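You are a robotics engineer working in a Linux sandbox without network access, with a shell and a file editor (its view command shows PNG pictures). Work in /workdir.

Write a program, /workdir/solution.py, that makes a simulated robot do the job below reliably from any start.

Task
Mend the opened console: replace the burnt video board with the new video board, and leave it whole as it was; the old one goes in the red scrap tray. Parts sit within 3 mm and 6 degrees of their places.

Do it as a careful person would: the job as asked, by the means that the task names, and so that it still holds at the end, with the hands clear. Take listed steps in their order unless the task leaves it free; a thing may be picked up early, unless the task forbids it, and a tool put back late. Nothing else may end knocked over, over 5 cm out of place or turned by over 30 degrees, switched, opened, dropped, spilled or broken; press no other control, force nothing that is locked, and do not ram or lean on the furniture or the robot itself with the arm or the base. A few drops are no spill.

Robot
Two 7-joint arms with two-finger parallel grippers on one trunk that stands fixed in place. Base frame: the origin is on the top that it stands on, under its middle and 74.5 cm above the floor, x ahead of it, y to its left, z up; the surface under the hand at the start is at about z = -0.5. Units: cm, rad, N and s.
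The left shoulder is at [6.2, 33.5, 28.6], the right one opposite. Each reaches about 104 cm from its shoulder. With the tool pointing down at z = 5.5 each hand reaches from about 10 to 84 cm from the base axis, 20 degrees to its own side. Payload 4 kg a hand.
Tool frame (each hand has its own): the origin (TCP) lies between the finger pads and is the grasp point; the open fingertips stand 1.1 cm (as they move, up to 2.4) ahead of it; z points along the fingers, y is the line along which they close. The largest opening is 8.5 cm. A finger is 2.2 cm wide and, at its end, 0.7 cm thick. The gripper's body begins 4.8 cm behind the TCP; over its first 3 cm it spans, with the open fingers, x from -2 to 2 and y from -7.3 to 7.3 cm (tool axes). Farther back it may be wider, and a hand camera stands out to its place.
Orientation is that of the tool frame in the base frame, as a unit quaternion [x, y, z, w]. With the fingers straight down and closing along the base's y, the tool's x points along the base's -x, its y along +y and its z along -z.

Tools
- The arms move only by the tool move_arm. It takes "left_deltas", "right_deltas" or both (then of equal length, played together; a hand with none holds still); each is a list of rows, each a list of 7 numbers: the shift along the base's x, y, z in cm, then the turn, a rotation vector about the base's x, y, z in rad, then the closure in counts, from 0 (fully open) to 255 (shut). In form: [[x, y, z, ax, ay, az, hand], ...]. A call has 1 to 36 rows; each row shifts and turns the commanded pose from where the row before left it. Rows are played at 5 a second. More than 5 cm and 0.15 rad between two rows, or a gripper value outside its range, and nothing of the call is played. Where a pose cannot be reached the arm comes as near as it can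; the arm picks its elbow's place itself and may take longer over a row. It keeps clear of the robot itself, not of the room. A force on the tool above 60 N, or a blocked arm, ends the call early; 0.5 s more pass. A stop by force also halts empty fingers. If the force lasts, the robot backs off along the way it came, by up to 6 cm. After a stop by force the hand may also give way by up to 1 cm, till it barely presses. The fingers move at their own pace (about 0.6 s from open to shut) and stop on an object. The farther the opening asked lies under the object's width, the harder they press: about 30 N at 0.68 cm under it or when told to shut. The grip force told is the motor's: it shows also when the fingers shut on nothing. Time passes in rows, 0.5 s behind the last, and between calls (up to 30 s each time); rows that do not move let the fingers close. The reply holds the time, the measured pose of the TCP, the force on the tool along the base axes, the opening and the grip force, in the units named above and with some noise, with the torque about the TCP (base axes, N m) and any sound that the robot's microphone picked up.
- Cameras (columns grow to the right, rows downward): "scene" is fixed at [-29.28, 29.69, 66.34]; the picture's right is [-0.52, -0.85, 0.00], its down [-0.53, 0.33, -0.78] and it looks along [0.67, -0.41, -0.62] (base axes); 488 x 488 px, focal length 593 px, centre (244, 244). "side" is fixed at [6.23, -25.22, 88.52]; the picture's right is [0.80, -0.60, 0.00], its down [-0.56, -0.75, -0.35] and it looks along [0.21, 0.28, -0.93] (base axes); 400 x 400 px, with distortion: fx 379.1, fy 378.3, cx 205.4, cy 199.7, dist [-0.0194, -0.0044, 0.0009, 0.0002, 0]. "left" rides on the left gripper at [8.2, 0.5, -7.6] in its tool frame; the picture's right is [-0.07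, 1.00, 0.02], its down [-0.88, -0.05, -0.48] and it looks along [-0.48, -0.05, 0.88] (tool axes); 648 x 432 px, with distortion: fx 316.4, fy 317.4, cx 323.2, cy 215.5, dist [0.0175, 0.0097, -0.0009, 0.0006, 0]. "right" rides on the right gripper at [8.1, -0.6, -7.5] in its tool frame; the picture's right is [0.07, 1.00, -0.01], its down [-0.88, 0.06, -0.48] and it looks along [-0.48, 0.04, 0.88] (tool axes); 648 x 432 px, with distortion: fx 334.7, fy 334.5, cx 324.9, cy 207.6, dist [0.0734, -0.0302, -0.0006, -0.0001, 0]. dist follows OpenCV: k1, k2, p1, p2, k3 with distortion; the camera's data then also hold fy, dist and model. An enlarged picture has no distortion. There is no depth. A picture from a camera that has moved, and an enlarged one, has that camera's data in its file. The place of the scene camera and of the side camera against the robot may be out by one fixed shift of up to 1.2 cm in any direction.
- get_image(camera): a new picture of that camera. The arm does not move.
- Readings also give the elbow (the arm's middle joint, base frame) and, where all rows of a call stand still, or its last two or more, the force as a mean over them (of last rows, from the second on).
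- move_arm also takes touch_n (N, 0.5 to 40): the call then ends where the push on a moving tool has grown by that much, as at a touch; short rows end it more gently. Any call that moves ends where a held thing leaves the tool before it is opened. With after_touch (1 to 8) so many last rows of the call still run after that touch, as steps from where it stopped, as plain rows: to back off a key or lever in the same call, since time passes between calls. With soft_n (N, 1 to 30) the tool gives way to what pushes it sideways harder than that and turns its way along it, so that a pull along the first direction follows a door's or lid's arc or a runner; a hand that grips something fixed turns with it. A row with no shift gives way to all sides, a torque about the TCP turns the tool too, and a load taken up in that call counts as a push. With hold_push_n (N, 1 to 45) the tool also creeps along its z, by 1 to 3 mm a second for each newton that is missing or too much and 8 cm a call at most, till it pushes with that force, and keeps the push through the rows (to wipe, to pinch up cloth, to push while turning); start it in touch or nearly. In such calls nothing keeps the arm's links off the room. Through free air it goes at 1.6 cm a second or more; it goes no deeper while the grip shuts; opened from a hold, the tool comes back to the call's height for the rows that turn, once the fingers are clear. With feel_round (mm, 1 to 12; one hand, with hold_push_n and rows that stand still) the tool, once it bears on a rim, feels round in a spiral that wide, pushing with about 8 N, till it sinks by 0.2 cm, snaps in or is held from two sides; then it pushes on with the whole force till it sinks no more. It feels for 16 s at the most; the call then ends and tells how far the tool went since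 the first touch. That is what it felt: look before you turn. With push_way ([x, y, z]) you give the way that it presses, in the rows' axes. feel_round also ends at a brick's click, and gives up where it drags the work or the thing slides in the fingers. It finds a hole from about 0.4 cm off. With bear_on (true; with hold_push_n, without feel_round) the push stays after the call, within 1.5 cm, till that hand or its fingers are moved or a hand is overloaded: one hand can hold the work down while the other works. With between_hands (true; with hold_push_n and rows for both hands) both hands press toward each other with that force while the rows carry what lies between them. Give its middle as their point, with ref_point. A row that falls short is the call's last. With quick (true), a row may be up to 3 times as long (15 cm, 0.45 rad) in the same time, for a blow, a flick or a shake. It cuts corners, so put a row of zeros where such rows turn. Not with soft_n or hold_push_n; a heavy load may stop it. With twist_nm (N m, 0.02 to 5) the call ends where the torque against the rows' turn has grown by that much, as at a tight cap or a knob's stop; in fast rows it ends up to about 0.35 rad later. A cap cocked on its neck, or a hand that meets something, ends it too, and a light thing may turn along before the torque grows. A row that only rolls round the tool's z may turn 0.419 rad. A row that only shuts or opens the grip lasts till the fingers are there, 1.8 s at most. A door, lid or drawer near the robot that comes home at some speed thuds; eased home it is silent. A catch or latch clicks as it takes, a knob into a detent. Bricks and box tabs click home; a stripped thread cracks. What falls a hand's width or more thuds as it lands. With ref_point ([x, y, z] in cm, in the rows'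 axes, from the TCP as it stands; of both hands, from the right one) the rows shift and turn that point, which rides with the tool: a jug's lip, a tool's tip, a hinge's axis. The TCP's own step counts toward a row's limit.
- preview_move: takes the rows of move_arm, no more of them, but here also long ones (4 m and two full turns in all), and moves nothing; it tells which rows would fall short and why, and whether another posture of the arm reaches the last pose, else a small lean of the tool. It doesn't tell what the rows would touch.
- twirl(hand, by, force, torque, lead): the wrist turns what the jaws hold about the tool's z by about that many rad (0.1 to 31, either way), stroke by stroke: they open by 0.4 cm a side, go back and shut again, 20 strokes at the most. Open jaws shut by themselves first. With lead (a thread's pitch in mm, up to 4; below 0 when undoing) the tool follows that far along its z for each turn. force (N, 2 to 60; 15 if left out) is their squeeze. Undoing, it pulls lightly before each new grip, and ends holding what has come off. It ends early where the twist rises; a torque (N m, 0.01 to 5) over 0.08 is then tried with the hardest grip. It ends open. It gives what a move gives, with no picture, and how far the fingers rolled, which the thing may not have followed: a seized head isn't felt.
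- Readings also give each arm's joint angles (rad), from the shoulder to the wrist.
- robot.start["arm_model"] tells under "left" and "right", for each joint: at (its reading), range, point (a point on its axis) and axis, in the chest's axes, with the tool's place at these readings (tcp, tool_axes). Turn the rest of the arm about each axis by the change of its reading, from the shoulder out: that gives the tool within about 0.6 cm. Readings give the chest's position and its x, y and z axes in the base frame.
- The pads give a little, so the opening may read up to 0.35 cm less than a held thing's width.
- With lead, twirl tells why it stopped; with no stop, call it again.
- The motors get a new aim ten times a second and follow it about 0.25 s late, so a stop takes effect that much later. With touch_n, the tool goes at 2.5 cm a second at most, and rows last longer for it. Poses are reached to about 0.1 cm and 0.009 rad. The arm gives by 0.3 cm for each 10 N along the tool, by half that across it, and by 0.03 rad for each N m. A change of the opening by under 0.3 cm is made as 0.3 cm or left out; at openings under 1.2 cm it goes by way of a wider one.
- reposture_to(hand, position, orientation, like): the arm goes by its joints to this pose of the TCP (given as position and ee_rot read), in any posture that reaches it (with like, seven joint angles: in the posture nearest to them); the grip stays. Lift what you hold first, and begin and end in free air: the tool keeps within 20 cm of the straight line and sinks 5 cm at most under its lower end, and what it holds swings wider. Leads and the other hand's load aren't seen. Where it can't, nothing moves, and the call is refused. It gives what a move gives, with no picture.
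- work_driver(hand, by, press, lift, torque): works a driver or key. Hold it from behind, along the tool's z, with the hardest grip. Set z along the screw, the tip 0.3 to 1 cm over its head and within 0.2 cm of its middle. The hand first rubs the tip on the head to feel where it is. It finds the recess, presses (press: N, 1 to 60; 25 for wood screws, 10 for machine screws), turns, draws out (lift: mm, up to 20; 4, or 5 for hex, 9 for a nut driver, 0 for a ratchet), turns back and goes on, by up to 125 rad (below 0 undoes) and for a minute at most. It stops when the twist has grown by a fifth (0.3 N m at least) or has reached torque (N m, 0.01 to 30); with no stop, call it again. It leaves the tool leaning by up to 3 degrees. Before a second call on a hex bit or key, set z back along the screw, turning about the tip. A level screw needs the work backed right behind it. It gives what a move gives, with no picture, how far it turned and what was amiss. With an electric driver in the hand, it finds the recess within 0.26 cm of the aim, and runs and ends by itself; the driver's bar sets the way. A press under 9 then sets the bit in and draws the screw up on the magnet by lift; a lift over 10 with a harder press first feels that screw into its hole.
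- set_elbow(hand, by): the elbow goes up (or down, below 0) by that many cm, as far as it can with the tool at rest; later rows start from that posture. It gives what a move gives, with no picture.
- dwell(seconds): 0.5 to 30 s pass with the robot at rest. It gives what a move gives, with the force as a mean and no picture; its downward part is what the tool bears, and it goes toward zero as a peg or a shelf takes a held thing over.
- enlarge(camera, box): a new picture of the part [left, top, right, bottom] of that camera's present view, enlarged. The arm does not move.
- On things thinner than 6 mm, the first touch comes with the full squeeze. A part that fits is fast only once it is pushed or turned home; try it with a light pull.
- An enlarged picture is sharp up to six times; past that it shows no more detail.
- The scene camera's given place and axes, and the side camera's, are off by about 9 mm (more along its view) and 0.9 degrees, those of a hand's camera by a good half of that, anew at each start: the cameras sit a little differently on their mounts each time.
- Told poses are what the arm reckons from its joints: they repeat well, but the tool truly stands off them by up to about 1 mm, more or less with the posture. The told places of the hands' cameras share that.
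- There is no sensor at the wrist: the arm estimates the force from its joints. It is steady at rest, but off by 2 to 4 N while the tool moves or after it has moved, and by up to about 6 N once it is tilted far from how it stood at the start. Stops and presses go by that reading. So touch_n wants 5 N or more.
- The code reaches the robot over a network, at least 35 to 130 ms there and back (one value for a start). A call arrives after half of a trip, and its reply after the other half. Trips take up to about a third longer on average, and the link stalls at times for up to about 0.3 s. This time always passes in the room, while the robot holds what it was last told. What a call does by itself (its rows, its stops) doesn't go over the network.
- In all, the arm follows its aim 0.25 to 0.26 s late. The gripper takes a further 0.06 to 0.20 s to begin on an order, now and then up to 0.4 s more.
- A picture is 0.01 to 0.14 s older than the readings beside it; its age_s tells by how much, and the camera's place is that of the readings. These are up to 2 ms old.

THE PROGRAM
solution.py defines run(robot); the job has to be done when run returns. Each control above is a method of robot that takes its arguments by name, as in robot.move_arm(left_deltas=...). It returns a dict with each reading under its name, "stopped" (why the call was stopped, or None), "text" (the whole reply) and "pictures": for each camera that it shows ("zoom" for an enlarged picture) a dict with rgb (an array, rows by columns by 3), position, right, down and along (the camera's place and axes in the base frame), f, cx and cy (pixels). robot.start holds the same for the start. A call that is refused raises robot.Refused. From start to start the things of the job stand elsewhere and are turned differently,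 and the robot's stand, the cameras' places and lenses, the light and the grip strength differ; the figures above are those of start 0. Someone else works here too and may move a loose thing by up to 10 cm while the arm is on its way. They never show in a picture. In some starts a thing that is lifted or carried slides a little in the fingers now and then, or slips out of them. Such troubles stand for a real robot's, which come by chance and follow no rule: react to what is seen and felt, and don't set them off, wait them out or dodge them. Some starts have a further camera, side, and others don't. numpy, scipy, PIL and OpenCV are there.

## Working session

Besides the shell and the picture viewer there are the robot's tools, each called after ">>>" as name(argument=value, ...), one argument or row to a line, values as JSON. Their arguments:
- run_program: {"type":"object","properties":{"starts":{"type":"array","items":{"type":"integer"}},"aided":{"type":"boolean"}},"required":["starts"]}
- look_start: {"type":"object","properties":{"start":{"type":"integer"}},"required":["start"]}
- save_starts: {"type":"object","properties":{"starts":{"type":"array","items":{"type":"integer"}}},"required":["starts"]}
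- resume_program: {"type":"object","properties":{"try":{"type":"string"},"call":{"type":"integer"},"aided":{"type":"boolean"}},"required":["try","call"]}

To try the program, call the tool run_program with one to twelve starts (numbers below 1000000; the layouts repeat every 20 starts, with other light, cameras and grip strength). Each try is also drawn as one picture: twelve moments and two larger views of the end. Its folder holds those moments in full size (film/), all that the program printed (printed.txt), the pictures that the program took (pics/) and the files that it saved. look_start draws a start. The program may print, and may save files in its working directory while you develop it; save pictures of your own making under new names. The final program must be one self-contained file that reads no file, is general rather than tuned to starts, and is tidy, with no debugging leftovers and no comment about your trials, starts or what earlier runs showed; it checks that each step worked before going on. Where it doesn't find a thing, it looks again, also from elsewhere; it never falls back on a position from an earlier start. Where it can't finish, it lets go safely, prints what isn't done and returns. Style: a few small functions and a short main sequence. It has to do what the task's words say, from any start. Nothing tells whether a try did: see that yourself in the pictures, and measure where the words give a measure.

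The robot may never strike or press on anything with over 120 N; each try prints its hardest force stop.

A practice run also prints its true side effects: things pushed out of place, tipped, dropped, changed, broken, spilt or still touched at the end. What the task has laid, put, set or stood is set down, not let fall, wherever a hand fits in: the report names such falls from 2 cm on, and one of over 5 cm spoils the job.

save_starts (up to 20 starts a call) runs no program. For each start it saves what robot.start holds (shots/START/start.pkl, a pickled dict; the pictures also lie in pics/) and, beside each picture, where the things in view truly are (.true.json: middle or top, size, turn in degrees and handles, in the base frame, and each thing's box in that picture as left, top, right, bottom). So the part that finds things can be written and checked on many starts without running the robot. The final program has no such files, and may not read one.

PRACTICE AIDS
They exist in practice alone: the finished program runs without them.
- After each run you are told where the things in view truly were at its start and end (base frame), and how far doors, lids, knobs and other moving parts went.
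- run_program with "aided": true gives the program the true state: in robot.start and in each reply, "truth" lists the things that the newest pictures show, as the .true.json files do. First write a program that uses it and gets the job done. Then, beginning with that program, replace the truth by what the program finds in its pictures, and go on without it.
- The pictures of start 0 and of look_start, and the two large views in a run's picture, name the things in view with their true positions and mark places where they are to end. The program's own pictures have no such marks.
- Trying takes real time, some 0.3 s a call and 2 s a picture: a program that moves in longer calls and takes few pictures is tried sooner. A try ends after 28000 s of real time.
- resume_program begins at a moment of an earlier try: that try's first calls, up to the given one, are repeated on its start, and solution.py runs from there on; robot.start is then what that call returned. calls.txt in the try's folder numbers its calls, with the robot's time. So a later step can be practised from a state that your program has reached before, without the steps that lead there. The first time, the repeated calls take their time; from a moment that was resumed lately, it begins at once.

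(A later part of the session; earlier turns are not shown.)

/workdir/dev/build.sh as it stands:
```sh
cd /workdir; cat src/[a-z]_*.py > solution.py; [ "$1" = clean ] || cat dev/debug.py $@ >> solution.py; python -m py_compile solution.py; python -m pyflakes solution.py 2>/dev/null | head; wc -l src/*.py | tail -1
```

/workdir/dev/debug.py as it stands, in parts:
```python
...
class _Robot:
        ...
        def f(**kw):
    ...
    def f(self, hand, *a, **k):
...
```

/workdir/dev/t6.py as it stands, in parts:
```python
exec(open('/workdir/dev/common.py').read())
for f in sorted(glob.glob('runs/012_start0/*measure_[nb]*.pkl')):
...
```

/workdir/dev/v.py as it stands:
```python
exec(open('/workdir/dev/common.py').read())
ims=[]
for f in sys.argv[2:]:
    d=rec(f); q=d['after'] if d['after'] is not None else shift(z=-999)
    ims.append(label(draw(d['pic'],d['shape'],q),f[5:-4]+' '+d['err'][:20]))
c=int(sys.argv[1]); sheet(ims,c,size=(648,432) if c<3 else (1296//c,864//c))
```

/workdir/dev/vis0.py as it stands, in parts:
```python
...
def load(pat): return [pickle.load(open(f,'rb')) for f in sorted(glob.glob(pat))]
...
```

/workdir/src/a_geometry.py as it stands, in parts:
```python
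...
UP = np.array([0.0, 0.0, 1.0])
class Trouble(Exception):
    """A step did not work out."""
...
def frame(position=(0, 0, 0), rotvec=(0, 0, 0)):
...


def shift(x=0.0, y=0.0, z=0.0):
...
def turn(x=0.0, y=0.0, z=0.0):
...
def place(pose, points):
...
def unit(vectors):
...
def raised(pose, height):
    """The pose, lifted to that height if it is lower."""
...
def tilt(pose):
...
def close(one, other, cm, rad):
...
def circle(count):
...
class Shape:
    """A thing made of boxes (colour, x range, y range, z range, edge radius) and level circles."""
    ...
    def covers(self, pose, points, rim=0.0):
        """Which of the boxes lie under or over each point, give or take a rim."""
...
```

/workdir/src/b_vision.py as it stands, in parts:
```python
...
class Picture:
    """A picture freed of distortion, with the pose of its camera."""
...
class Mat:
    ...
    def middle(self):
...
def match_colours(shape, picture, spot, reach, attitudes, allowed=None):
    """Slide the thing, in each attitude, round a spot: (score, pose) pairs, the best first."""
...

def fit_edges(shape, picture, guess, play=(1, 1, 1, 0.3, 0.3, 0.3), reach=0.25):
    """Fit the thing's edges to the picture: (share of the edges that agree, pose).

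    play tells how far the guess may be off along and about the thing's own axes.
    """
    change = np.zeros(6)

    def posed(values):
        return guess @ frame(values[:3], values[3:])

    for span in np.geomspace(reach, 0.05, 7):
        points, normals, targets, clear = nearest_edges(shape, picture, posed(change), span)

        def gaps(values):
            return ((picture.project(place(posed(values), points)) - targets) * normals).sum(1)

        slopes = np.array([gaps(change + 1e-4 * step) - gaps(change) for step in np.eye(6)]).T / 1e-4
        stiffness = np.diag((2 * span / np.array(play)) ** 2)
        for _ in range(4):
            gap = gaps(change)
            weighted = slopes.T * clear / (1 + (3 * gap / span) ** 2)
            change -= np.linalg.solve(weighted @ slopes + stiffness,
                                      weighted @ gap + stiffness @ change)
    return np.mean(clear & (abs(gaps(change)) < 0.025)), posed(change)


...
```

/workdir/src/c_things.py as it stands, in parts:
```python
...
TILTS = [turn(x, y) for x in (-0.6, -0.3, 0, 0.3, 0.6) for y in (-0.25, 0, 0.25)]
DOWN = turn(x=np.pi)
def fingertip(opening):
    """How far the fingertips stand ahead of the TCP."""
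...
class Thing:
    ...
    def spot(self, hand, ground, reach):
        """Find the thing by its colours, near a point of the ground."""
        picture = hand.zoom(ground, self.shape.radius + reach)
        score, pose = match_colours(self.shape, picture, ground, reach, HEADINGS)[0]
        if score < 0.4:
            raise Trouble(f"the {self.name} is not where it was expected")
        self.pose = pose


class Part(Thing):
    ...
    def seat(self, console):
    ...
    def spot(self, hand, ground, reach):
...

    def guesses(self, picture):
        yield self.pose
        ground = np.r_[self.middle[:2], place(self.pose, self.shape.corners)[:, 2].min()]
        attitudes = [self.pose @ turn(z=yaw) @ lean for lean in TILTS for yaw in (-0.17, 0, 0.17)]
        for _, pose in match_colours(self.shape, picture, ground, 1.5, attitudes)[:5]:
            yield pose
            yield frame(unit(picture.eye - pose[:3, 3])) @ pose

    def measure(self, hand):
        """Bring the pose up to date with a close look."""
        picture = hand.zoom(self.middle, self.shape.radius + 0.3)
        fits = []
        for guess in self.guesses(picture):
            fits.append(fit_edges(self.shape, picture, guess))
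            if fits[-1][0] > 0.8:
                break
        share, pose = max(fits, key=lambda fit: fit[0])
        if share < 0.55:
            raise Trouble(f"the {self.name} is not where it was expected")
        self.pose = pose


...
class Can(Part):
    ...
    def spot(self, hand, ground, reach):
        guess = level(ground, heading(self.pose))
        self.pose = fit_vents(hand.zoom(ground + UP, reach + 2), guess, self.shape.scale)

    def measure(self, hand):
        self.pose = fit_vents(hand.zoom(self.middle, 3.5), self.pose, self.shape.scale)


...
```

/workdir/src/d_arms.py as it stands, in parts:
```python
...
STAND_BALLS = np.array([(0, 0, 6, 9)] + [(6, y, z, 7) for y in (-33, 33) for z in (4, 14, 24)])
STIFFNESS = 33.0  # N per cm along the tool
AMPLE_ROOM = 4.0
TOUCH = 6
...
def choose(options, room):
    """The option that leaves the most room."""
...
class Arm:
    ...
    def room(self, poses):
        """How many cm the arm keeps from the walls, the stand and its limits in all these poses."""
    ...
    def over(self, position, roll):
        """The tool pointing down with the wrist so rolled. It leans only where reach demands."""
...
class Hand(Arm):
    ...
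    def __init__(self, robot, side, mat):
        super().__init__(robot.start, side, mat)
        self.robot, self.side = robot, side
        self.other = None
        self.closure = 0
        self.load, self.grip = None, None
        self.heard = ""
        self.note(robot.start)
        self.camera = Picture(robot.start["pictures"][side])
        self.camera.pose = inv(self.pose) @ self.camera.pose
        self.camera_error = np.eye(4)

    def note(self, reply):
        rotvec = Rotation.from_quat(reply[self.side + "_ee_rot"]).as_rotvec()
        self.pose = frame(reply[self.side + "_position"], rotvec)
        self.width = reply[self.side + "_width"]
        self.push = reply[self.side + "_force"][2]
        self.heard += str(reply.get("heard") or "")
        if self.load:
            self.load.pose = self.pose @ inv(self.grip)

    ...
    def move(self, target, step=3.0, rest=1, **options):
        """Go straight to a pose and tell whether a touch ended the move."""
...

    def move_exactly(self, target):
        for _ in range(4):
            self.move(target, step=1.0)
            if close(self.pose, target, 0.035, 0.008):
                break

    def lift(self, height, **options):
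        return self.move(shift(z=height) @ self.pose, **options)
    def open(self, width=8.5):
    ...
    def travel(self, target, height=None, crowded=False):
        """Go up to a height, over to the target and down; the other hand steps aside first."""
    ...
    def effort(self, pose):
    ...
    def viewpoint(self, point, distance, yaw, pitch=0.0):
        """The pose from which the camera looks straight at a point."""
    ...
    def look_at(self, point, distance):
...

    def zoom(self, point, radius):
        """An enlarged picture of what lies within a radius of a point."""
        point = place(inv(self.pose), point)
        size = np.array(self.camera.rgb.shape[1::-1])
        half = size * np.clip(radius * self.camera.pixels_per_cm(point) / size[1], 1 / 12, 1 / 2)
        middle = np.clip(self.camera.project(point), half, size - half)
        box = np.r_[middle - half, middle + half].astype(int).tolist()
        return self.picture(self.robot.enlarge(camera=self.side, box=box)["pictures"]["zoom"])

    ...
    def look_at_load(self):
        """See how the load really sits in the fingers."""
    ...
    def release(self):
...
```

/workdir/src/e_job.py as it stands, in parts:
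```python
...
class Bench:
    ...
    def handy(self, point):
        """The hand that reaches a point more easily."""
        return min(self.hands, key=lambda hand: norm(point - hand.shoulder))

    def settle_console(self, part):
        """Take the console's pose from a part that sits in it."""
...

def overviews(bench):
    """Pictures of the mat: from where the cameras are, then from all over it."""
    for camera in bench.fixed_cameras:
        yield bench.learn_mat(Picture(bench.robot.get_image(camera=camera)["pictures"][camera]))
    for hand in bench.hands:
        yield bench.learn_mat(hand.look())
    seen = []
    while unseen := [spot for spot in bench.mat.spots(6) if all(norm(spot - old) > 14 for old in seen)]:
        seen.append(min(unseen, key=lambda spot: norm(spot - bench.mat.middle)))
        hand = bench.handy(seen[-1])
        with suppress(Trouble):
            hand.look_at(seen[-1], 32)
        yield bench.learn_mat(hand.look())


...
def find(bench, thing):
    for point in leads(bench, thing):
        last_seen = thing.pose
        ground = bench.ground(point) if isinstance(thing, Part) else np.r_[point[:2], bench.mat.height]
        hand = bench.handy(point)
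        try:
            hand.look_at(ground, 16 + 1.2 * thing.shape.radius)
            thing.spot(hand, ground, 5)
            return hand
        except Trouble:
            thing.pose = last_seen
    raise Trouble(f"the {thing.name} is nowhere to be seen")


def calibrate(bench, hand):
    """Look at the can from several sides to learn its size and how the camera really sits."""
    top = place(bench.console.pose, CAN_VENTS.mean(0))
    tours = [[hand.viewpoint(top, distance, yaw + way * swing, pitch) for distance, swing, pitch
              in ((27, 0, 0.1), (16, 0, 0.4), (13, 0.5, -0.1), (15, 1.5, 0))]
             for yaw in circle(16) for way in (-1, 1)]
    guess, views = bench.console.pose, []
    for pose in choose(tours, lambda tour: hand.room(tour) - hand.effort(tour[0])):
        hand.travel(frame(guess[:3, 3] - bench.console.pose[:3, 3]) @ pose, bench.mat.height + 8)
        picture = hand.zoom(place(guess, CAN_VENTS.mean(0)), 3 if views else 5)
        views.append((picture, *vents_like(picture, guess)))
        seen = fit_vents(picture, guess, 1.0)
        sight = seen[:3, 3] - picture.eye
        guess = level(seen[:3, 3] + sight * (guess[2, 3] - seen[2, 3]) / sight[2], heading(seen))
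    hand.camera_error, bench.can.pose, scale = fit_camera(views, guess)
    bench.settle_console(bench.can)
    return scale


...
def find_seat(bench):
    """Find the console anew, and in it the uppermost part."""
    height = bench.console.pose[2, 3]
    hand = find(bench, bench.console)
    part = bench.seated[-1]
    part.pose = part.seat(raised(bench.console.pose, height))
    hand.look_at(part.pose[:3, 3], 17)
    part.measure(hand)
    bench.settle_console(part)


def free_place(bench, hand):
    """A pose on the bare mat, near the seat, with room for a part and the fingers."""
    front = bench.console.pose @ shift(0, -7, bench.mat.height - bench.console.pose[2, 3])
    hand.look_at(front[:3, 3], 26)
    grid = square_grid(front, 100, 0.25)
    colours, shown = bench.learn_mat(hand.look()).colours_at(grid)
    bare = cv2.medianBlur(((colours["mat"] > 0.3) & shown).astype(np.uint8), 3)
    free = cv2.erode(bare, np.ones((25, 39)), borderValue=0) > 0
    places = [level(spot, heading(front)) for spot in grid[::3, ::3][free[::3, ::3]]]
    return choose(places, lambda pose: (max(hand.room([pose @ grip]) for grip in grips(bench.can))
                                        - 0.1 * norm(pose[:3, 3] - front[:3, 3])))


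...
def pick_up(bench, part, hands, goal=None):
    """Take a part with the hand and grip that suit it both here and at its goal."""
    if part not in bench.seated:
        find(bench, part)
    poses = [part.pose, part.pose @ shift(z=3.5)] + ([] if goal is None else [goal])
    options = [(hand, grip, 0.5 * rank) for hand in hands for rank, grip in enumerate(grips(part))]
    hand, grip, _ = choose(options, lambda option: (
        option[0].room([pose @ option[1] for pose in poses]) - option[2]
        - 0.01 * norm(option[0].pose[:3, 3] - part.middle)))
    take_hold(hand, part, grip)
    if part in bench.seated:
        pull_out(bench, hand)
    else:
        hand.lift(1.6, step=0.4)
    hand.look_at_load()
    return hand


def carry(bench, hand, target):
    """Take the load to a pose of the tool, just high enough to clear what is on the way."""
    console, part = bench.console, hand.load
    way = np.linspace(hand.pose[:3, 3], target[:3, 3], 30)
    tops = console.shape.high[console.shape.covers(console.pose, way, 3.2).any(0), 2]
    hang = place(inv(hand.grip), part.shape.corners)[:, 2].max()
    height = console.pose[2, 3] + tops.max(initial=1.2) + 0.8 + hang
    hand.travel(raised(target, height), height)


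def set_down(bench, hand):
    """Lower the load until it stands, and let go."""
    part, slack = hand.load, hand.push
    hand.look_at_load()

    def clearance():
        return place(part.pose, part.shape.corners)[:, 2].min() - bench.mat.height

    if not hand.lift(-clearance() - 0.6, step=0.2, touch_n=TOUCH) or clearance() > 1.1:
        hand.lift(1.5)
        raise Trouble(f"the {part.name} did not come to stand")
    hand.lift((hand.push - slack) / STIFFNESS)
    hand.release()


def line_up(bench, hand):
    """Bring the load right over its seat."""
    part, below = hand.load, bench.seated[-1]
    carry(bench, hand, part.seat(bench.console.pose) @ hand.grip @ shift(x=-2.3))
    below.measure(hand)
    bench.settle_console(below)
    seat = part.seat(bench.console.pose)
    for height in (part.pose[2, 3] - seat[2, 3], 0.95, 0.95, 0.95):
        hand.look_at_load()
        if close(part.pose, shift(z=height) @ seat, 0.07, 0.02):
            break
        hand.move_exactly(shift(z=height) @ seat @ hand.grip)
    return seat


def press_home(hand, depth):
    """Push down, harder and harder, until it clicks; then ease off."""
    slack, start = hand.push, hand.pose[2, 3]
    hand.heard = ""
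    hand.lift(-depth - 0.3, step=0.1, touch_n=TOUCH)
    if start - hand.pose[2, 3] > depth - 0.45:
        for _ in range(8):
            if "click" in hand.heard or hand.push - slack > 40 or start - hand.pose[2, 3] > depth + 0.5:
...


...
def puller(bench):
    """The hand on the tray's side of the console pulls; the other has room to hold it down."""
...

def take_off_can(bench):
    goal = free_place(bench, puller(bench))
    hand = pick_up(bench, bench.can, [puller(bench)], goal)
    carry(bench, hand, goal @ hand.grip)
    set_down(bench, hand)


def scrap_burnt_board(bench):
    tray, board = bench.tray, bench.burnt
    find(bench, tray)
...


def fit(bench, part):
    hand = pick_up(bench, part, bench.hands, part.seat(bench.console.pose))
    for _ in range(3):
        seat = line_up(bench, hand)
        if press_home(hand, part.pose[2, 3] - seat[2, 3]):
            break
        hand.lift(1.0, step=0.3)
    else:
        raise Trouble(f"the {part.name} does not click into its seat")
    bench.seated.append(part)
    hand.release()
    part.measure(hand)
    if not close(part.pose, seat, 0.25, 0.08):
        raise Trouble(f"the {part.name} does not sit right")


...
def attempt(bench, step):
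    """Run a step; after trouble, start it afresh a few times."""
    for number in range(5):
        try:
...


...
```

```bash
cd /workdir && cat > dev/ed.py <<'E'
import re
class F:
    def __init__(s,k): import glob; s.f=glob.glob(f'/workdir/src/{k}_*.py')[0]; s.s=open(s.f).read()
    def __enter__(s): return s
    def __exit__(s,*a):
        if a[0] is None: open(s.f,'w').write(s.s)
    def rep(s,a,b):
        assert s.s.count(a)==1,(s.s.count(a),a); s.s=s.s.replace(a,b)
    def fn(s,name,new,nth=0):
        m=list(re.finditer(r'^( *)(def|class) '+name+r'\b',s.s,re.M))[nth]; ind=len(m.group(1))
        L=s.s[m.start():].split('\n'); k=1
        while k<len(L) and (not L[k].strip() or len(L[k])-len(L[k].lstrip())>ind): k+=1
        while not L[k-1].strip(): k-=1
        rest='\n'.join(L[k:])
        s.s=s.s[:m.start()]+(new.strip('\n')+'\n'+rest if new.strip() else rest.lstrip('\n'))
E
cat > /tmp/e.py <<'E'
import sys; sys.path.insert(0,'/workdir/dev')
from ed import F
with F('b') as f:
    f.rep('''def fit_edges(shape, picture, guess, play=(1, 1, 1, 0.3, 0.3, 0.3), reach=0.25):
    """Fit the thing's edges to the picture: (share of the edges that agree, pose).

    play tells how far the guess may be off along and about the thing's own axes.
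    """
''','''def fit_edges(shape, picture, guess, reach, tilt_play):
    """Fit the thing's edges to the picture: (share of the edges that agree, pose).

    The guess may be off by reach (cm) and tilted by tilt_play (rad).
    """
    play = np.array([1, 1, 1, tilt_play, tilt_play, 0.3])
''')
    f.rep('2 * span / np.array(play)','2 * span / play')
with F('c') as f:
    f.fn('guesses','''
    def guesses(self, picture):
        """Starts for the edge fit: first as if little had changed, then by the colours."""
        yield self.pose, 0.12, 0.002
        yield self.pose, 0.3, 0.002
        yield self.pose, 0.25, 0.3
        ground = np.r_[self.middle[:2], place(self.pose, self.shape.corners)[:, 2].min()]
        attitudes = [self.pose @ turn(z=yaw) @ lean for lean in TILTS for yaw in (-0.17, 0, 0.17)]
        for _, pose in match_colours(self.shape, picture, ground, 1.5, attitudes)[:5]:
            yield pose, 0.25, 0.3
            yield frame(unit(picture.eye - pose[:3, 3])) @ pose, 0.25, 0.3
''')
    f.rep('fit_edges(self.shape, picture, guess))','fit_edges(self.shape, picture, *guess))')
    f.rep('picture = hand.zoom(ground, self.shape.radius + reach)','picture = hand.zoom(self, ground, self.shape.radius + reach)')
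    f.rep('hand.zoom(self.middle, self.shape.radius + 0.3)','hand.zoom(self, self.middle, self.shape.radius + 0.3)')
    f.rep('hand.zoom(ground + UP, reach + 2)','hand.zoom(self, ground + UP, reach + 2)')
    f.rep('hand.zoom(self.middle, 3.5)','hand.zoom(self, self.middle, 3.5)')
with F('d') as f:
    f.rep('STIFFNESS = 33.0  # N per cm along the tool\n','')
    f.fn('move_exactly','''
    def move_exactly(self, target):
        self.move(target, step=1.0)
        for _ in range(2):
            if not close(self.pose, target, 0.05, 0.01):
                self.move(frame(0.5 * (self.pose - target)[:3, 3]) @ target)
''')
    f.fn('look_at','''
    def best_view(self, point, distance):
        views = [self.viewpoint(point, distance, yaw, pitch)
                 for pitch in (0, 0.25, -0.25) for yaw in circle(16)]
        return choose(views, lambda pose: self.room([pose]) - self.effort(pose) - 4 * tilt(pose @ DOWN))
''')
    f.fn('picture','''
    def picture(self, data, subject=None):
        """A picture of this hand's camera, knowing what the fingers and their load hide."""
        picture = Picture(data)
        picture.pose = picture.pose @ self.camera_error
        half = self.width / 2
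        fingers = Shape([("grey", (-1.2, 1.2), sides, (-4, fingertip(self.width) + 0.1), 0)
                         for sides in ((half - 0.05, half + 1), (-half - 1, 0.05 - half))]
                        + [("grey", (-2, 2), (-7.3, 7.3), (-9, -2), 0)])
        picture.screens = [(fingers, self.pose)]
        if self.load and self.load is not subject:
            picture.screens.append((self.load.shape, self.load.pose))
        return picture
''')
    f.rep('def zoom(self, point, radius):','def zoom(self, subject, point, radius):')
    f.rep('''        return self.picture(self.robot.enlarge(camera=self.side, box=box)["pictures"]["zoom"])''','''        reply = self.robot.enlarge(camera=self.side, box=box)
        return self.picture(reply["pictures"]["zoom"], subject)''')
with F('e') as f:
    f.rep('''        """The hand that reaches a point more easily."""
        return min(self.hands, key=lambda hand: norm(point - hand.shoulder))''','''        """The hand that is at work, or else the one that reaches a point more easily."""
        return min(self.hands, key=lambda hand: (not hand.load, norm(point - hand.shoulder)))''')
    f.rep('''def overviews(bench):''','''def look_at(bench, hand, point, distance):
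    """Point the hand's camera at a point. A hand with a load stays low."""
    if hand.load:
        carry(bench, hand, hand.best_view(point, 17))
    else:
        hand.travel(hand.best_view(point, distance))
        hand.open()


def overviews(bench):''')
    f.rep('hand.look_at(seen[-1], 32)','look_at(bench, hand, seen[-1], 32)')
    f.rep('hand.look_at(ground, 16','look_at(bench, hand, ground, 16')
    f.rep('hand.look_at(part.pose[:3, 3], 17)','look_at(bench, hand, part.pose[:3, 3], 17)')
    f.rep('hand.look_at(front[:3, 3], 26)','look_at(bench, hand, front[:3, 3], 26)')
    f.rep('hand.zoom(place(guess','hand.zoom(bench.can, place(guess')
    f.rep('''    if part not in bench.seated:
        find(bench, part)
    poses = [part''','''    poses = [part''')
    f.fn('carry','''
def carry(bench, hand, target):
    """Take the load over a pose of the tool, just high enough to clear what is on the way."""
    console = bench.console
    hang = place(inv(hand.grip), hand.load.shape.corners)[:, 2].max()

    def height(way):
        tops = console.shape.high[console.shape.covers(console.pose, way, 3).any(0), 2]
        return console.pose[2, 3] + tops.max(initial=1.2) + 0.8 + hang

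    way = np.linspace(hand.pose[:3, 3], target[:3, 3], 30)
    hand.travel(raised(target, height(way[-1:])), height(way))
''')
    f.fn('set_down','''
def set_down(bench, hand):
    """Lower the load until it stands, and let go."""
    part = hand.load

    def clearance():
        return place(part.pose, part.shape.corners)[:, 2].min() - bench.mat.height

    if not hand.lift(-clearance() - 1, step=0.2, touch_n=TOUCH):
        raise Trouble(f"the {part.name} met nothing to stand on")
    if clearance() > 1.1:
        hand.look_at_load()
    if clearance() > 1.1:
        raise Trouble(f"something is in the way under the {part.name}")
    hand.release()
''')
    f.fn('line_up','''
def line_up(bench, hand):
    """Bring the load right over its seat, by looks at both."""
    part, below = hand.load, bench.seated[-1]
    carry(bench, hand, part.seat(bench.console.pose) @ hand.grip @ shift(x=-2.3))
    below.measure(hand)
    bench.settle_console(below)
    above = shift(z=1.0) @ part.seat(bench.console.pose)
    hand.look_at_load()
    hand.move(raised(above, part.pose[2, 3]) @ hand.grip, step=1.0)
    for _ in range(4):
        hand.move_exactly(above @ hand.grip)
        hand.look_at_load()
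        if close(part.pose, above, 0.1, 0.03):
            break
''')
    f.fn('press_home','''
def enter_seat(bench, hand):
    """Lower the load between the guides of its seat."""
    part = hand.load
    for _ in range(3):
        line_up(bench, hand)
        hand.lift(-1.5, step=0.1, touch_n=TOUCH)
        hand.look_at_load()
        if close(part.pose, part.seat(bench.console.pose), 0.5, 0.1):
            return
        if hand.lift(1.0, step=0.2, touch_n=TOUCH):
            break
    raise Trouble(f"the {part.name} does not enter its seat")


def press_home(hand):
    """Push down, harder and harder, until it clicks; then ease off."""
    start, asked = hand.pose[2, 3], 0.0
    while not hand.clicked and hand.push < 42 and start - hand.pose[2, 3] < 0.55 and asked < 3:
        hand.lift(-0.3, step=0.1)
        asked += 0.3
    hand.lift(asked - (start - hand.pose[2, 3]), step=0.3)
''')
    f.fn('take_off_can','''
def take_off_can(bench):
    goal = free_place(bench, puller(bench))
    if bench.can not in bench.seated:
        find(bench, bench.can)
    hand = pick_up(bench, bench.can, [puller(bench)], goal)
    carry(bench, hand, goal @ hand.grip)
    set_down(bench, hand)
''')
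    f.fn('scrap_burnt_board','''
def is_scrapped(bench):
    find(bench, bench.tray)
    if bench.burnt in bench.seated:
        return False
    find(bench, bench.burnt)
    return bench.tray.shape.covers(bench.tray.pose, bench.burnt.middle, -1.5).all()


def carry_over_tray(bench, hand):
    for _ in range(3):
        aim = bench.tray.middle
        poses = [hand.over(aim + 2 * UP, roll) for roll in circle(24)]
        carry(bench, hand, choose(poses, lambda pose: hand.room([pose]) - hand.effort(pose)))
        try:
            bench.tray.spot(hand, bench.ground(aim), 5)
        except Trouble:
            find(bench, bench.tray)
        if norm(bench.tray.middle - aim) < 1.2:
            return
    raise Trouble("the scrap tray is not under the hand")


def scrap_burnt_board(bench):
    if is_scrapped(bench):
        return
    hand = pick_up(bench, bench.burnt, [puller(bench)])
    carry_over_tray(bench, hand)
    set_down(bench, hand)
    if not is_scrapped(bench):
        raise Trouble("the burnt board is not in the tray")
''')
    f.fn('fit','''
def fit(bench, part):
    find(bench, part)
    hand = pick_up(bench, part, bench.hands, part.seat(bench.console.pose))
    hand.clicked = False
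    enter_seat(bench, hand)
    press_home(hand)
    hand.release()
    if not hand.clicked:
        raise Trouble(f"the {part.name} does not click into its seat")
    bench.seated.append(part)
    part.measure(hand)
    if not close(part.pose, part.seat(bench.console.pose), 0.25, 0.08):
        raise Trouble(f"the {part.name} does not sit right")
''')
    f.rep('range(5):','range(2):')
with F('d') as f:
    f.rep('self.heard = ""','self.clicked = False')
    f.rep('self.heard += str(reply.get("heard") or "")','self.clicked |= any(sound in str(reply.get("heard")) for sound in ("snap", "click"))')
E
python /tmp/e.py && sh dev/build.sh; cat > dev/lg.sh <<'E'
# compact log: lg.sh run [pattern to start from]
sed -n "/${2:-.}/,\$p" /workdir/runs/$1*/log.txt | sed 's/ q357 \[[^]]*\]//; s/stopped in row \([0-9]*\) ([a-z]* hand): the force on the tool changed.*the comma[a-z ]*/TOUCH \1 /; s/  */ /g' | cut -c1-${W:-200}
E
```

```text
 1178 total
```

>>> run_program(
  starts=[0,1,11,18],
  aided=true,
)

```text
start 0: the program ran to its end; ended at 287 s after 214 calls; force stops 0; side effects: none; picture: runs/013_start0/film.png
truly, at the start (base frame, cm): new video board middle [34.1, -19.4, 0.9], turned 41.0 degrees; steel shield can middle [24.6, -7.9, 2.8], turned -75.0 degrees; red scrap tray top [23.5, 19.2, 0.7], turned -81.0 degrees; video board leaflet middle [52.1, 6.6, 12.7], turned -77.0 degrees; opened console middle [28.7, -1.9, 2.5], turned -75.0 degrees; teal job board middle [26.6, -5.2, 0.2], turned -77.0 degrees; red scrap tray middle [23.5, 19.2, 1.5], turned 99.0 degrees
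truly, at the end (base frame, cm): new video board middle [24.7, -7.8, 2.8], turned -75.0 degrees; steel shield can middle [24.7, -7.8, 2.8], turned -76.0 degrees; burnt video board middle [22.8, 19.5, 1.3], turned -54.0 degrees; red scrap tray top [23.5, 19.2, 0.7], turned -81.0 degrees; teal job board middle [26.6, -5.2, 0.2], turned -77.0 degrees; opened console middle [28.7, -1.9, 2.5], turned -75.0 degrees; red scrap tray middle [23.5, 19.2, 1.5], turned 99.0 degrees; video board leaflet middle [52.1, 6.6, 12.7], turned -77.0 degrees
The console is mended.
calls 214 real 431 s cpu 6

start 1: the program ran to its end; ended at 187 s after 152 calls; force stops 0; side effects: none; picture: runs/013_start1/film.png
truly, at the start (base frame, cm): new video board middle [41.5, -25.7, 0.8], turned 135.0 degrees; steel shield can middle [30.3, -10.5, 3.0], turned -102.0 degrees; red scrap tray top [40.7, 15.1, 0.4], turned -101.0 degrees; red scrap tray middle [40.7, 15.1, 1.2], turned 79.0 degrees; opened console middle [37.4, -6.5, 2.7], turned -102.0 degrees; teal job board middle [35.4, -7.7, 0.1], turned -101.0 degrees; video board leaflet middle [62.3, -14.5, 12.5], turned -101.0 degrees
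truly, at the end (base frame, cm): new video board middle [41.5, -25.7, 0.8], turned 135.0 degrees; steel shield can middle [30.1, -10.6, 3.0], turned -101.0 degrees; burnt video board middle [30.1, -10.6, 2.9], turned -101.0 degrees; red scrap tray top [40.7, 15.1, 0.4], turned -101.0 degrees; red scrap tray middle [40.7, 15.1, 1.2], turned 79.0 degrees; teal job board middle [35.4, -7.7, 0.1], turned -101.0 degrees; opened console middle [37.2, -6.6, 2.7], turned -101.0 degrees; video board leaflet middle [62.3, -14.5, 12.5], turned -101.0 degrees
Trouble: the shield can does not come off.
Trouble: the console is nowhere to be seen.
Not done: take the shield can off; put the burnt board in the scrap tray; fit the new board; put the shield can back
calls 152 real 252 s cpu 4

start 11: the program ran to its end; ended at 357 s after 235 calls; force stops 0; side effects: none; picture: runs/013_start11/film.png
truly, at the start (base frame, cm): new video board middle [35.3, 1.8, 2.2], turned -54.0 degrees; steel shield can middle [47.5, 8.3, 3.5], turned -164.0 degrees; red scrap tray top [73.6, 10.2, 1.1], turned -165.0 degrees; video board leaflet middle [57.2, -20.3, 13.1], turned -165.0 degrees; opened console middle [54.3, 4.0, 3.2], turned -164.0 degrees; teal job board middle [50.3, 6.1, 0.6], turned -165.0 degrees; red scrap tray middle [73.6, 10.2, 1.9], turned 15.0 degrees
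truly, at the end (base frame, cm): new video board middle [47.6, 8.3, 3.5], turned -164.0 degrees; steel shield can middle [47.6, 8.4, 3.7], turned -164.0 degrees; burnt video board middle [73.2, 10.6, 1.8], turned -154.0 degrees; red scrap tray top [73.6, 10.2, 1.1], turned -165.0 degrees; teal job board middle [50.4, 6.1, 0.6], turned -165.0 degrees; opened console middle [54.4, 4.0, 3.2], turned -164.0 degrees; red scrap tray middle [73.6, 10.2, 1.9], turned 15.0 degrees; video board leaflet middle [57.2, -20.3, 13.1], turned -165.0 degrees
Trouble: the shield can does not click into its seat.
Trouble: the new board is not where it was expected.
Not done: put the shield can back
calls 235 real 595 s cpu 7

start 18: the program ran to its end; ended at 166 s after 112 calls; force stops 0; side effects: none; picture: runs/013_start18/film.png
truly, at the start (base frame, cm): new video board middle [34.9, 0.6, 1.3], turned 9.0 degrees; steel shield can middle [41.3, 16.5, 3.4], turned -152.0 degrees; red scrap tray top [66.6, 25.1, 1.0], turned 102.0 degrees; video board leaflet middle [59.4, -9.9, 13.1], turned -147.0 degrees; teal job board middle [43.0, 12.0, 0.6], turned -146.0 degrees; opened console middle [48.4, 13.7, 3.1], turned -152.0 degrees; red scrap tray middle [66.6, 25.1, 1.9], turned -78.0 degrees
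truly, at the end (base frame, cm): new video board middle [34.9, 0.6, 1.3], turned 9.0 degrees; steel shield can middle [41.3, 16.5, 3.4], turned -152.0 degrees; burnt video board middle [41.3, 16.5, 3.3], turned -152.0 degrees; red scrap tray top [66.6, 25.1, 1.0], turned 102.0 degrees; opened console middle [48.4, 13.7, 3.1], turned -152.0 degrees; teal job board middle [43.0, 12.0, 0.6], turned -146.0 degrees; video board leaflet middle [59.4, -9.9, 13.1], turned -147.0 degrees; red scrap tray middle [66.6, 25.1, 1.9], turned -78.0 degrees
Trouble: a move was stopped: stopped in row 9 (right hand): the arm was blocked (upper arm on something outside); the commanded pose is now the measured one.
Trouble: a move was stopped: stopped in row 9 (right hand): the arm was blocked (upper arm on something outside); the commanded pose is now the measured one.
Not done: take the shield can off; put the burnt board in the scrap tray; fit the new board; put the shield can back
calls 112 real 219 s cpu 3
```

```bash
cd /workdir && sh dev/lg.sh 013_start0 'fit new' | grep -A14 'press_home'; echo; sh dev/lg.sh 013_start1/ 'pull_out' | grep -v ' repo ' | head -42; echo;  sh dev/lg.sh 013_start11 'fit new' | grep -B5 -A14 'press_home'; echo; grep -B12 -m1 blocked runs/013_start18/log.txt | cut -c1-220
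```

```text
160 220.5 > press_home left
161 221.9 move l [ 0. 0. -0.3] -> [25.24, -7.66, 5.34] F [-1.6, 2.4, 5.6] w 3.0 
162 223.2 move l [ 0. 0. -0.3] -> [25.24, -7.67, 5.31] F [-2.3, 4.2, 12.1] w 3.0 
163 224.6 move l [ 0. 0. -0.3] -> [25.25, -7.68, 5.3] F [-2.7, 5.4, 16.4] w 3.0 
164 225.9 move l [ 0. 0. -0.3] -> [25.26, -7.68, 5.26] F [-3.1, 7.2, 22.3] w 3.0 
165 227.3 move l [ 0. 0. -0.3] -> [25.23, -7.63, 5.19] F [-3.0, 8.9, 27.5] w 3.0 heard: snap
166 229.1 move l [0. 0. 1.32] -> [25.23, -7.62, 5.19] F [0.0, 1.9, 2.3] w 3.0 
167 230.6 move l [0. 0. 0.] -> [25.23, -7.63, 5.19] F [0.4, 1.3, -0.5] w 3.99 
168 232.2 move l [0.12 0.01 3. ] -> [25.38, -7.65, 8.14] F [-0.7, -0.4, 0.1] w 3.99 
169 232.2 MEASURE new board [24.57 -7.77 2.13] y-75.1 t0.2 => [24.57 -7.77 2.16] y-75.5 t0.2 [0.91] TRUE d [-0.03 0.03 -0.01] y -75.0 t 0
169 232.2 > fit shield can
169 232.2 > find shield can
169 232.2 choose best_view 48 room 3.7 0.0s
169 232.2 choose step_aside 480 room 3.7 0.2s
170 233.6 move l [0. 0. 6.11] -> [25.37, -7.66, 14.37] F [0.5, 1.5, -1.8] w 3.99 
--
206 277.4 > press_home left
207 278.8 move l [ 0. 0. -0.3] -> [24.63, -7.81, 4.94] F [-1.0, 1.9, 6.7] w 5.05 
208 280.1 move l [ 0. 0. -0.3] -> [24.61, -7.77, 4.81] F [-3.1, 2.7, 11.3] w 5.05 heard: snap
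209 281.3 move l [0. 0. 0.45] -> [24.61, -7.77, 4.82] F [-1.9, -0.6, 3.0] w 5.05 
210 283.0 move l [0. 0. 0.] -> [24.7, -7.76, 4.75] F [-1.1, 0.1, -0.1] w 6.47 
211 284.4 move l [-0.03 0.01 3. ] -> [24.66, -7.76, 7.77] F [0.3, 1.7, -2.2] w 6.47 
212 284.4 MEASURE shield can [24.64 -7.73 1.75] y-75.7 t0.3 => [24.61 -7.76 1.79] y-75.7 t0.0 [] TRUE d [-0.09 0.04 -0.03] y -76.0 t 0
212 284.4 > empty_hands
213 285.8 move l [0. 0. 8.48] -> [24.61, -7.74, 16.27] F [0.3, 1.0, -1.4] w 6.47 
214 286.8 move r [0. 0. 2.02] -> [32.3, -32.84, 16.24] F [1.0, 0.9, -0.3] w 8.51 


173 281.5 move l [ 0. -0.01 -0.05] -> [47.74, 7.6, 6.31] F [-0.5, -0.4, -0.2] w 3.35 
174 281.5 MEASURE new board [47.56 8.28 3.51] y-163.6 t0.2 => [47.54 8.31 3.51] y-163.6 t0.2 [0.83] TRUE d [ 0.04 0.02 -0.09] y -164.0 t 2
175 284.4 move l [ 0. 0. -1.5] -> [47.78, 7.63, 5.7] F [-1.7, -0.8, 3.1] w 3.35 TOUCH 11 's line, as far along as t
176 284.4 match blue reach 1.5 1.02 [47.58 8.34 2.90] y-163.6 t0.2
176 284.4 MEASURE new board [47.58 8.34 2.90] y-163.6 t0.2 => [47.59 8.35 2.90] y-163.8 t0.5 [0.76 0.76 0.76 0.76 0.78 0.76 0.53 0.78 0.5 0.67 0.5 0.76 0.51] TRUE d [-0. 0.05 0.01] y -164.0 t 2
176 284.4 > press_home left
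177 286.3 move l [ 0. 0. -0.3] -> [47.8, 7.64, 5.67] F [-3.2, 0.5, 8.3] w 3.35 
178 287.7 move l [ 0. 0. -0.3] -> [47.81, 7.66, 5.63] F [-5.5, 1.3, 14.2] w 3.35 
179 289.1 move l [ 0. 0. -0.3] -> [47.82, 7.65, 5.62] F [-6.9, 1.9, 18.1] w 3.35 
180 290.4 move l [ 0. 0. -0.3] -> [47.83, 7.65, 5.59] F [-7.9, 2.9, 23.8] w 3.35 
181 291.8 move l [ 0. 0. -0.3] -> [47.82, 7.63, 5.55] F [-7.9, 3.1, 28.8] w 3.35 
182 293.2 move l [ 0. 0. -0.3] -> [47.78, 7.64, 5.46] F [-9.3, 4.2, 32.2] w 3.35 heard: snap
183 295.2 move l [0. 0. 1.56] -> [47.78, 7.64, 5.46] F [-1.5, -0.2, 2.7] w 3.35 
184 296.7 move l [0. 0. 0.] -> [47.78, 7.64, 5.45] F [-1.6, -0.5, 2.6] w 4.36 
185 298.3 move l [ 0.03 -0.06 3. ] -> [47.86, 7.53, 8.47] F [-0.5, -0.6, -0.1] w 4.36 
186 298.3 MEASURE new board [47.60 8.35 2.66] y-163.8 t0.6 => [47.59 8.38 2.75] y-163.9 t0.6 [0.91] TRUE d [-0.01 -0.01 -0.04] y -164.0 t 0
186 298.3 > fit shield can
186 298.3 > find shield can
186 298.3 choose best_view 48 room 3.9 0.0s
187 299.4 move l [0. 0. 3.12] -> [47.77, 7.53, 11.58] F [-1.0, 0.4, 0.3] w 4.36 
--
207 320.0 move l [-0.68 2.24 -0. ] -> [47.59, 8.36, 7.78] F [-1.4, -0.4, 0.7] w 5.68 
208 321.1 move l [ 0.01 -0.06 -1.4 ] -> [47.57, 8.31, 6.39] F [-0.8, -0.7, 0.9] w 5.68 
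209 321.1 MEASURE shield can [47.56 8.36 3.41] y-163.9 t0.2 => [47.57 8.38 3.43] y-163.9 t0.1 [] TRUE d [ 0.07 -0.02 -0.06] y -164.0 t 0
210 324.9 move l [ 0. 0. -1.5] -> [47.61, 8.27, 5.42] F [-1.0, 0.1, 1.9] w 5.68 TOUCH 15 's line, as far along as t
211 324.9 MEASURE shield can [47.61 8.34 2.46] y-163.9 t0.1 => [47.63 8.30 2.46] y-163.9 t0.1 [] TRUE d [ 0.03 -0. -0.13] y -164.0 t 0
211 324.9 > press_home left
212 326.5 move l [ 0. 0. -0.3] -> [47.61, 8.27, 5.41] F [-2.3, 1.1, 7.7] w 5.68 
213 327.8 move l [ 0. 0. -0.3] -> [47.62, 8.27, 5.4] F [-4.0, 2.0, 13.7] w 5.68 
214 329.2 move l [ 0. 0. -0.3] -> [47.63, 8.27, 5.39] F [-5.8, 3.0, 19.5] w 5.68 
215 330.6 move l [ 0. 0. -0.3] -> [47.62, 8.23, 5.32] F [-6.2, 3.3, 23.9] w 5.68 
216 332.0 move l [ 0. 0. -0.3] -> [47.62, 8.21, 5.17] F [-4.6, 3.1, 23.8] w 5.68 
217 333.4 move l [ 0. 0. -0.3] -> [47.68, 8.2, 4.99] F [-6.5, 2.9, 27.2] w 5.68 
218 334.8 move l [ 0. 0. -0.3] -> [47.68, 8.2, 4.99] F [-8.3, 4.1, 33.0] w 5.68 
219 336.2 move l [ 0. 0. -0.3] -> [47.68, 8.2, 4.98] F [-9.8, 5.2, 38.9] w 5.68 
220 337.5 move l [ 0. 0. -0.3] -> [47.69, 8.2, 4.98] F [-11.5, 6.3, 44.8] w 5.68 
221 339.9 move l [0. 0. 2.26] -> [47.63, 8.22, 5.03] F [0.0, -0.6, 3.6] w 5.68 
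222 341.5 move l [0. 0. 0.] -> [47.57, 8.31, 4.95] F [-0.8, 0.0, 0.5] w 7.12 
223 343.1 move l [-0. -0.01 3. ] -> [47.59, 8.32, 7.94] F [-1.2, -0.5, -0.4] w 7.12 
223 343.1 TROUBLE in fit the shield can does not click into its seat
223 343.1 > empty_hands

 65  87.8     MEASURE shield can [41.18 16.49 2.41] y-152.7 t0.0 => [41.23 16.61 2.40] y-152.1 t0.2 [] TRUE d [-0.06  0.11  0.04] y -152.0 t 0
 66  89.1     move l [ 0.08  0.04 -1.99] -> [41.25, 16.56, 6.93] F [1.0, 1.1, 0.2] w 6.83 q357 [ 0.03 -0.03 -2.46] 
 67  90.1     move l [-0.    0.02  0.03] -> [41.24, 16.57, 6.94] F [0.8, 1.5, -0.6] w 6.83 q357 [ 0.04 -0.03 -2.46] 
 68  91.1     move l [0.   0.01 0.02] -> [41.25, 16.56, 6.95] F [0.7, 1.2, -0.2] w 6.83 q357 [ 0.03 -0.03 -2.46] 
 69  93.0     move l [-0.01  0.04 -1.57] -> [41.28, 16.64, 5.45] F [0.8, 1.2, 0.7] w 6.83 q357 [ 0.03 -0.04 -2.45] 
 70  94.8     move l [0. 0. 0.] -> [41.21, 16.62, 5.45] F [0.9, 0.9, 2.6] w 5.35 q357 [ 0.03 -0.04 -2.44] 
 70  94.8    > pull_out left
 70  94.8     > hold_console_down right
 70  94.8      choose hold_console_down 192 room 4.6 0.1s
 71  96.9      move r [0. 0. 0.] -> [40.0, -7.72, 14.65] F [-0.6, 0.2, 0.6] w 0.0 q357 [-0.01  0.01 -0.  ] 
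 72 101.8      repo r dq 0.02 -> [38.14, -2.8, 14.68] F [-0.2, -0.4, -0.8] w 0.0 q357 [ 0.02 -0.   -1.44] 
 73 106.7      repo r dq 0.04 -> [36.19, 2.07, 14.64] F [0.5, -1.4, 2.2] w 0.0 q357 [ 0.04 -0.02 -2.88] 
 74 109.8      move r [-0.01  0.04 -4.4 ] -> [35.39, 3.06, 10.7] F [1.5, 1.3, 1.3] w 0.0 q357 [-0.79 -0.52 -2.2 ] stopped in row 9 (right hand): the arm was blocked (upper arm on something outside); the commanded pose issed: can't read /workdir/runs/013_start1/*/log.txt: No such file or directory
```

View /workdir/runs/013_start18/film.png

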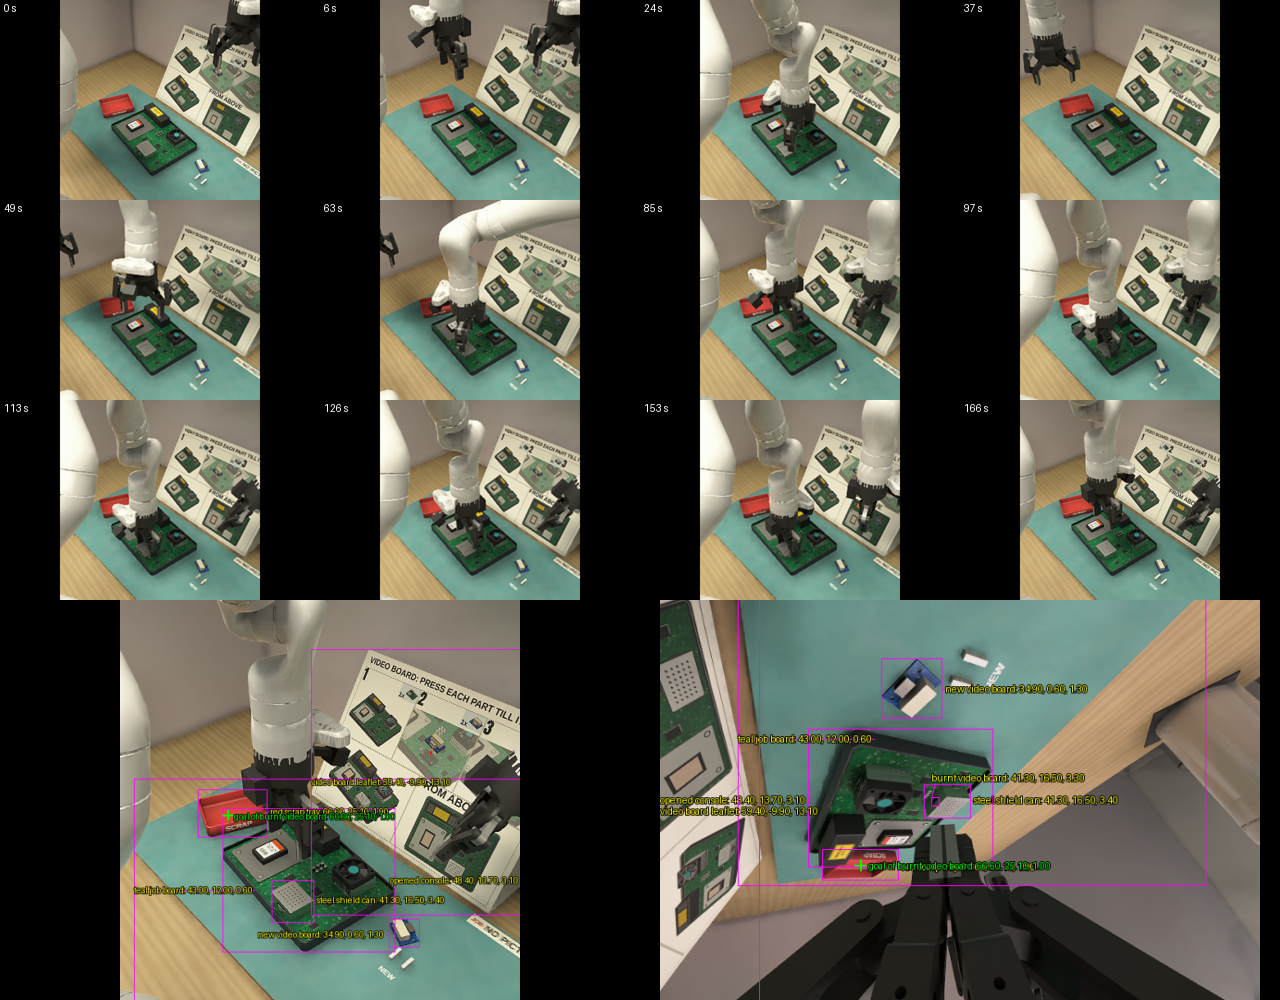

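```bash
cd /workdir && sed -i 's#runs/$1\*/log#runs/$1/log#; s/the force on the tool changed.\*the comma\[a-z \]\*/the force on the tool changed.*/' dev/lg.sh; sh dev/lg.sh 013_start1 'take_hold' | grep -v ' repo ' | head -34; grep -E 'match|SPOT' runs/013_start1/log.txt | cut -c1-150| head -14; python - <<'E'
import re,glob,numpy as np
R=[]
for f in glob.glob('/workdir/runs/01[23]*/log.txt'):
    for l in open(f):
        m=re.search(r'move [lr] .*q357 \[([^]]*)\]',l)
        if m: R.append([float(x) for x in m.group(1).split()])
R=abs(np.array(R))
for a in np.arange(0,3.1,.2):
    k=(R[:,2]>=a)&(R[:,2]<a+.2)
    if k.any(): print(round(a,1),k.sum(),np.percentile(R[k,0],[50,90,100]).round(2))
E
ls runs/013_start1/*.pkl | head; python dev/v.py 3 $(ls runs/013_start1/*console.pkl | head -3) runs/013_start{0,11,18}/00*console.pkl
```

```text
 49 60.9 > take_hold left shield can
 51 67.6 move l [-0.01 0.04 -7.59] -> [30.23, -10.46, 8.34] F [-0.9, -0.2, 2.4] w 8.51 
 52 69.2 move l [0. 0. 0.] -> [30.23, -10.46, 8.34] F [-0.8, -0.2, 2.3] w 7.1 
 53 69.2 MEASURE shield can [30.23 -10.55 1.93] y-101.3 t0.0 => [30.24 -10.55 1.91] y-101.3 t0.1 [] TRUE d [-0.06 -0.05 0.02] y -102.0 t 0
 54 70.5 move l [ 0.01 -0.08 -1.86] -> [30.26, -10.6, 6.51] F [-2.5, -0.6, 0.7] w 7.1 
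 55 71.5 move l [-0.01 0.03 -0.02] -> [30.25, -10.59, 6.53] F [-0.5, 0.5, 1.5] w 7.1 
 56 72.4 move l [-0. 0.02 -0.03] -> [30.26, -10.59, 6.52] F [-0.4, 0.6, 1.3] w 7.1 
 57 74.4 move l [-0.02 0.04 -1.64] -> [30.24, -10.54, 4.85] F [-2.0, -1.2, 0.5] w 7.1 
 58 76.2 move l [0. 0. 0.] -> [30.22, -10.56, 4.89] F [-3.7, -3.2, 0.1] w 5.76 
 58 76.2 > pull_out left
 58 76.2 > hold_console_down right
 58 76.2 choose hold_console_down 192 room 5.0 0.1s
 59 78.2 move r [0. 0. 0.] -> [35.77, -35.99, 14.0] F [-1.2, 1.0, 0.6] w 0.0 
 62 85.3 move r [ 0.01 -0.01 -3.73] -> [37.71, -23.16, 10.26] F [-0.9, 0.6, 1.1] w 0.0 
 63 86.7 move r [-3.67 4.3 -3.3 ] -> [33.98, -18.85, 6.94] F [-0.9, 1.4, 0.8] w 0.0 
 64 87.8 move r [-0.67 0.85 -1.63] -> [33.33, -17.99, 5.35] F [-0.4, 0.5, 1.1] w 0.0 
 65 90.4 move r [ 0. 0. -1.8] -> [33.4, -18.05, 4.4] F [0.4, 0.6, 1.7] w 0.0 TOUCH 10 
 66 92.8 move r [0. 0. 0.] -> [33.4, -18.05, 4.38] F [-1.6, -1.4, 30.5] w 0.0 
 67 97.2 move l [0. 0. 1.6] -> [30.25, -10.44, 4.87] F [3.6, -8.3, -28.8] w 5.76 
 68 98.8 move r [0. 0. 2.] -> [33.35, -18.09, 5.29] F [-0.6, 0.4, 0.8] w 0.0 
 69 100.1 move r [ 4.37 -5.15 4.96] -> [37.75, -23.24, 10.26] F [-1.0, 2.0, -0.3] w 0.0 
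 70 102.5 move l [ 0. 0. -1.6] -> [30.04, -10.63, 4.89] F [-9.0, 0.6, -0.5] w 5.76 
 70 102.5 TROUBLE in pull_out the shield can does not come off
 70 102.5 TROUBLE in pick_up the shield can does not come off
 70 102.5 TROUBLE in take_off_can the shield can does not come off
 70 102.5 > empty_hands
 71 104.7 move l [0. 0. 0.] -> [30.03, -10.63, 4.88] F [-1.1, 0.7, 0.8] w 7.2 
 72 106.3 move l [-0.03 -0.02 3. ] -> [30.19, -10.6, 7.83] F [-2.2, -1.1, 0.1] w 7.2 
 73 107.7 move l [0. 0. 8.29] -> [30.16, -10.54, 16.09] F [-1.3, -0.1, 0.8] w 7.2 
 74 108.8 move r [0. 0. 5.87] -> [37.75, -23.19, 16.16] F [-1.3, 0.3, 0.1] w 0.0 
 74 108.8 > find_seat
 74 108.8 > find console
 74 108.8 choose best_view 48 room 3.9 0.0s
 74 108.8 choose step_aside 480 room 3.8 0.2s
  1   0.0   match green reach 42 0.75 [29.79 -12.61 1.70] y-100.0 t0.0
  7  10.2   match green reach 5 0.64 [30.50 -10.47 1.70] y-100.0 t0.0
  7  10.2   SPOT console None => [30.50 -10.47 1.70] y-100.0 t0.0 [] TRUE d [-0.22 -0.07 -0.25] y -102.0 t 0
 82 118.9    match green reach 5 0.21 [30.33 -9.96 1.93] y-100.0 t0.0
 82 118.9    SPOT console [30.24 -10.55 1.91] y-101.3 t0.0 => the console is not where it was expected [] TRUE d [0.23 0.03 0.  ] y -101.0 t 0
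 83 118.9    match green reach 42 0.80 [29.41 -12.91 1.93] y-100.0 t0.0
 86 121.0    match green reach 5 0.22 [30.17 -10.63 1.93] y-100.0 t0.0
 86 121.0    SPOT console [30.24 -10.55 1.91] y-101.3 t0.0 => the console is not where it was expected [] TRUE d [0.23 0.03 0.  ] y -101.0 t 0
 87 121.0    match green reach 42 0.50 [30.93 -11.39 1.93] y-100.0 t0.0
 90 123.2    match green reach 5 0.23 [30.17 -10.63 1.93] y-100.0 t0.0
 90 123.2    SPOT console [30.24 -10.55 1.91] y-101.3 t0.0 => the console is not where it was expected [] TRUE d [0.23 0.03 0.  ] y -101.0 t 0
 91 123.2    match green reach 42 0.28 [30.17 -10.63 1.93] y-100.0 t0.0
 92 123.2    match green reach 42 0.19 [30.17 -10.63 1.93] y-100.0 t0.0
 95 125.8    match green reach 42 0.22 [30.17 -9.87 1.93] y-100.0 t0.0
0.0 45 [0.03 0.23 0.25]
0.2 20 [0.01 0.01 0.04]
0.4 23 [0.19 0.27 0.27]
0.6 21 [0.02 0.04 0.04]
0.8 12 [0.02 0.07 0.09]
1.0 12 [0.06 0.1  0.11]
1.2 14 [0.02 0.05 0.08]
1.4 29 [0.03 0.05 0.07]
1.6 85 [0.02 0.05 0.17]
1.8 44 [0.02 0.05 0.72]
2.0 52 [0.08 0.95 1.02]
2.2 112 [0.04 0.09 1.25]
2.4 12 [0.03 0.06 0.07]
2.8 2 [0.18 0.2  0.2 ]
runs/013_start1/007_spot_console.pkl
runs/013_start1/053_measure_shield.pkl
runs/013_start1/082_spot_console.pkl
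runs/013_start1/086_spot_console.pkl
runs/013_start1/090_spot_console.pkl
runs/013_start1/104_spot_console.pkl
runs/013_start1/118_spot_console.pkl
runs/013_start1/126_spot_console.pkl
runs/013_start1/141_spot_console.pkl
```

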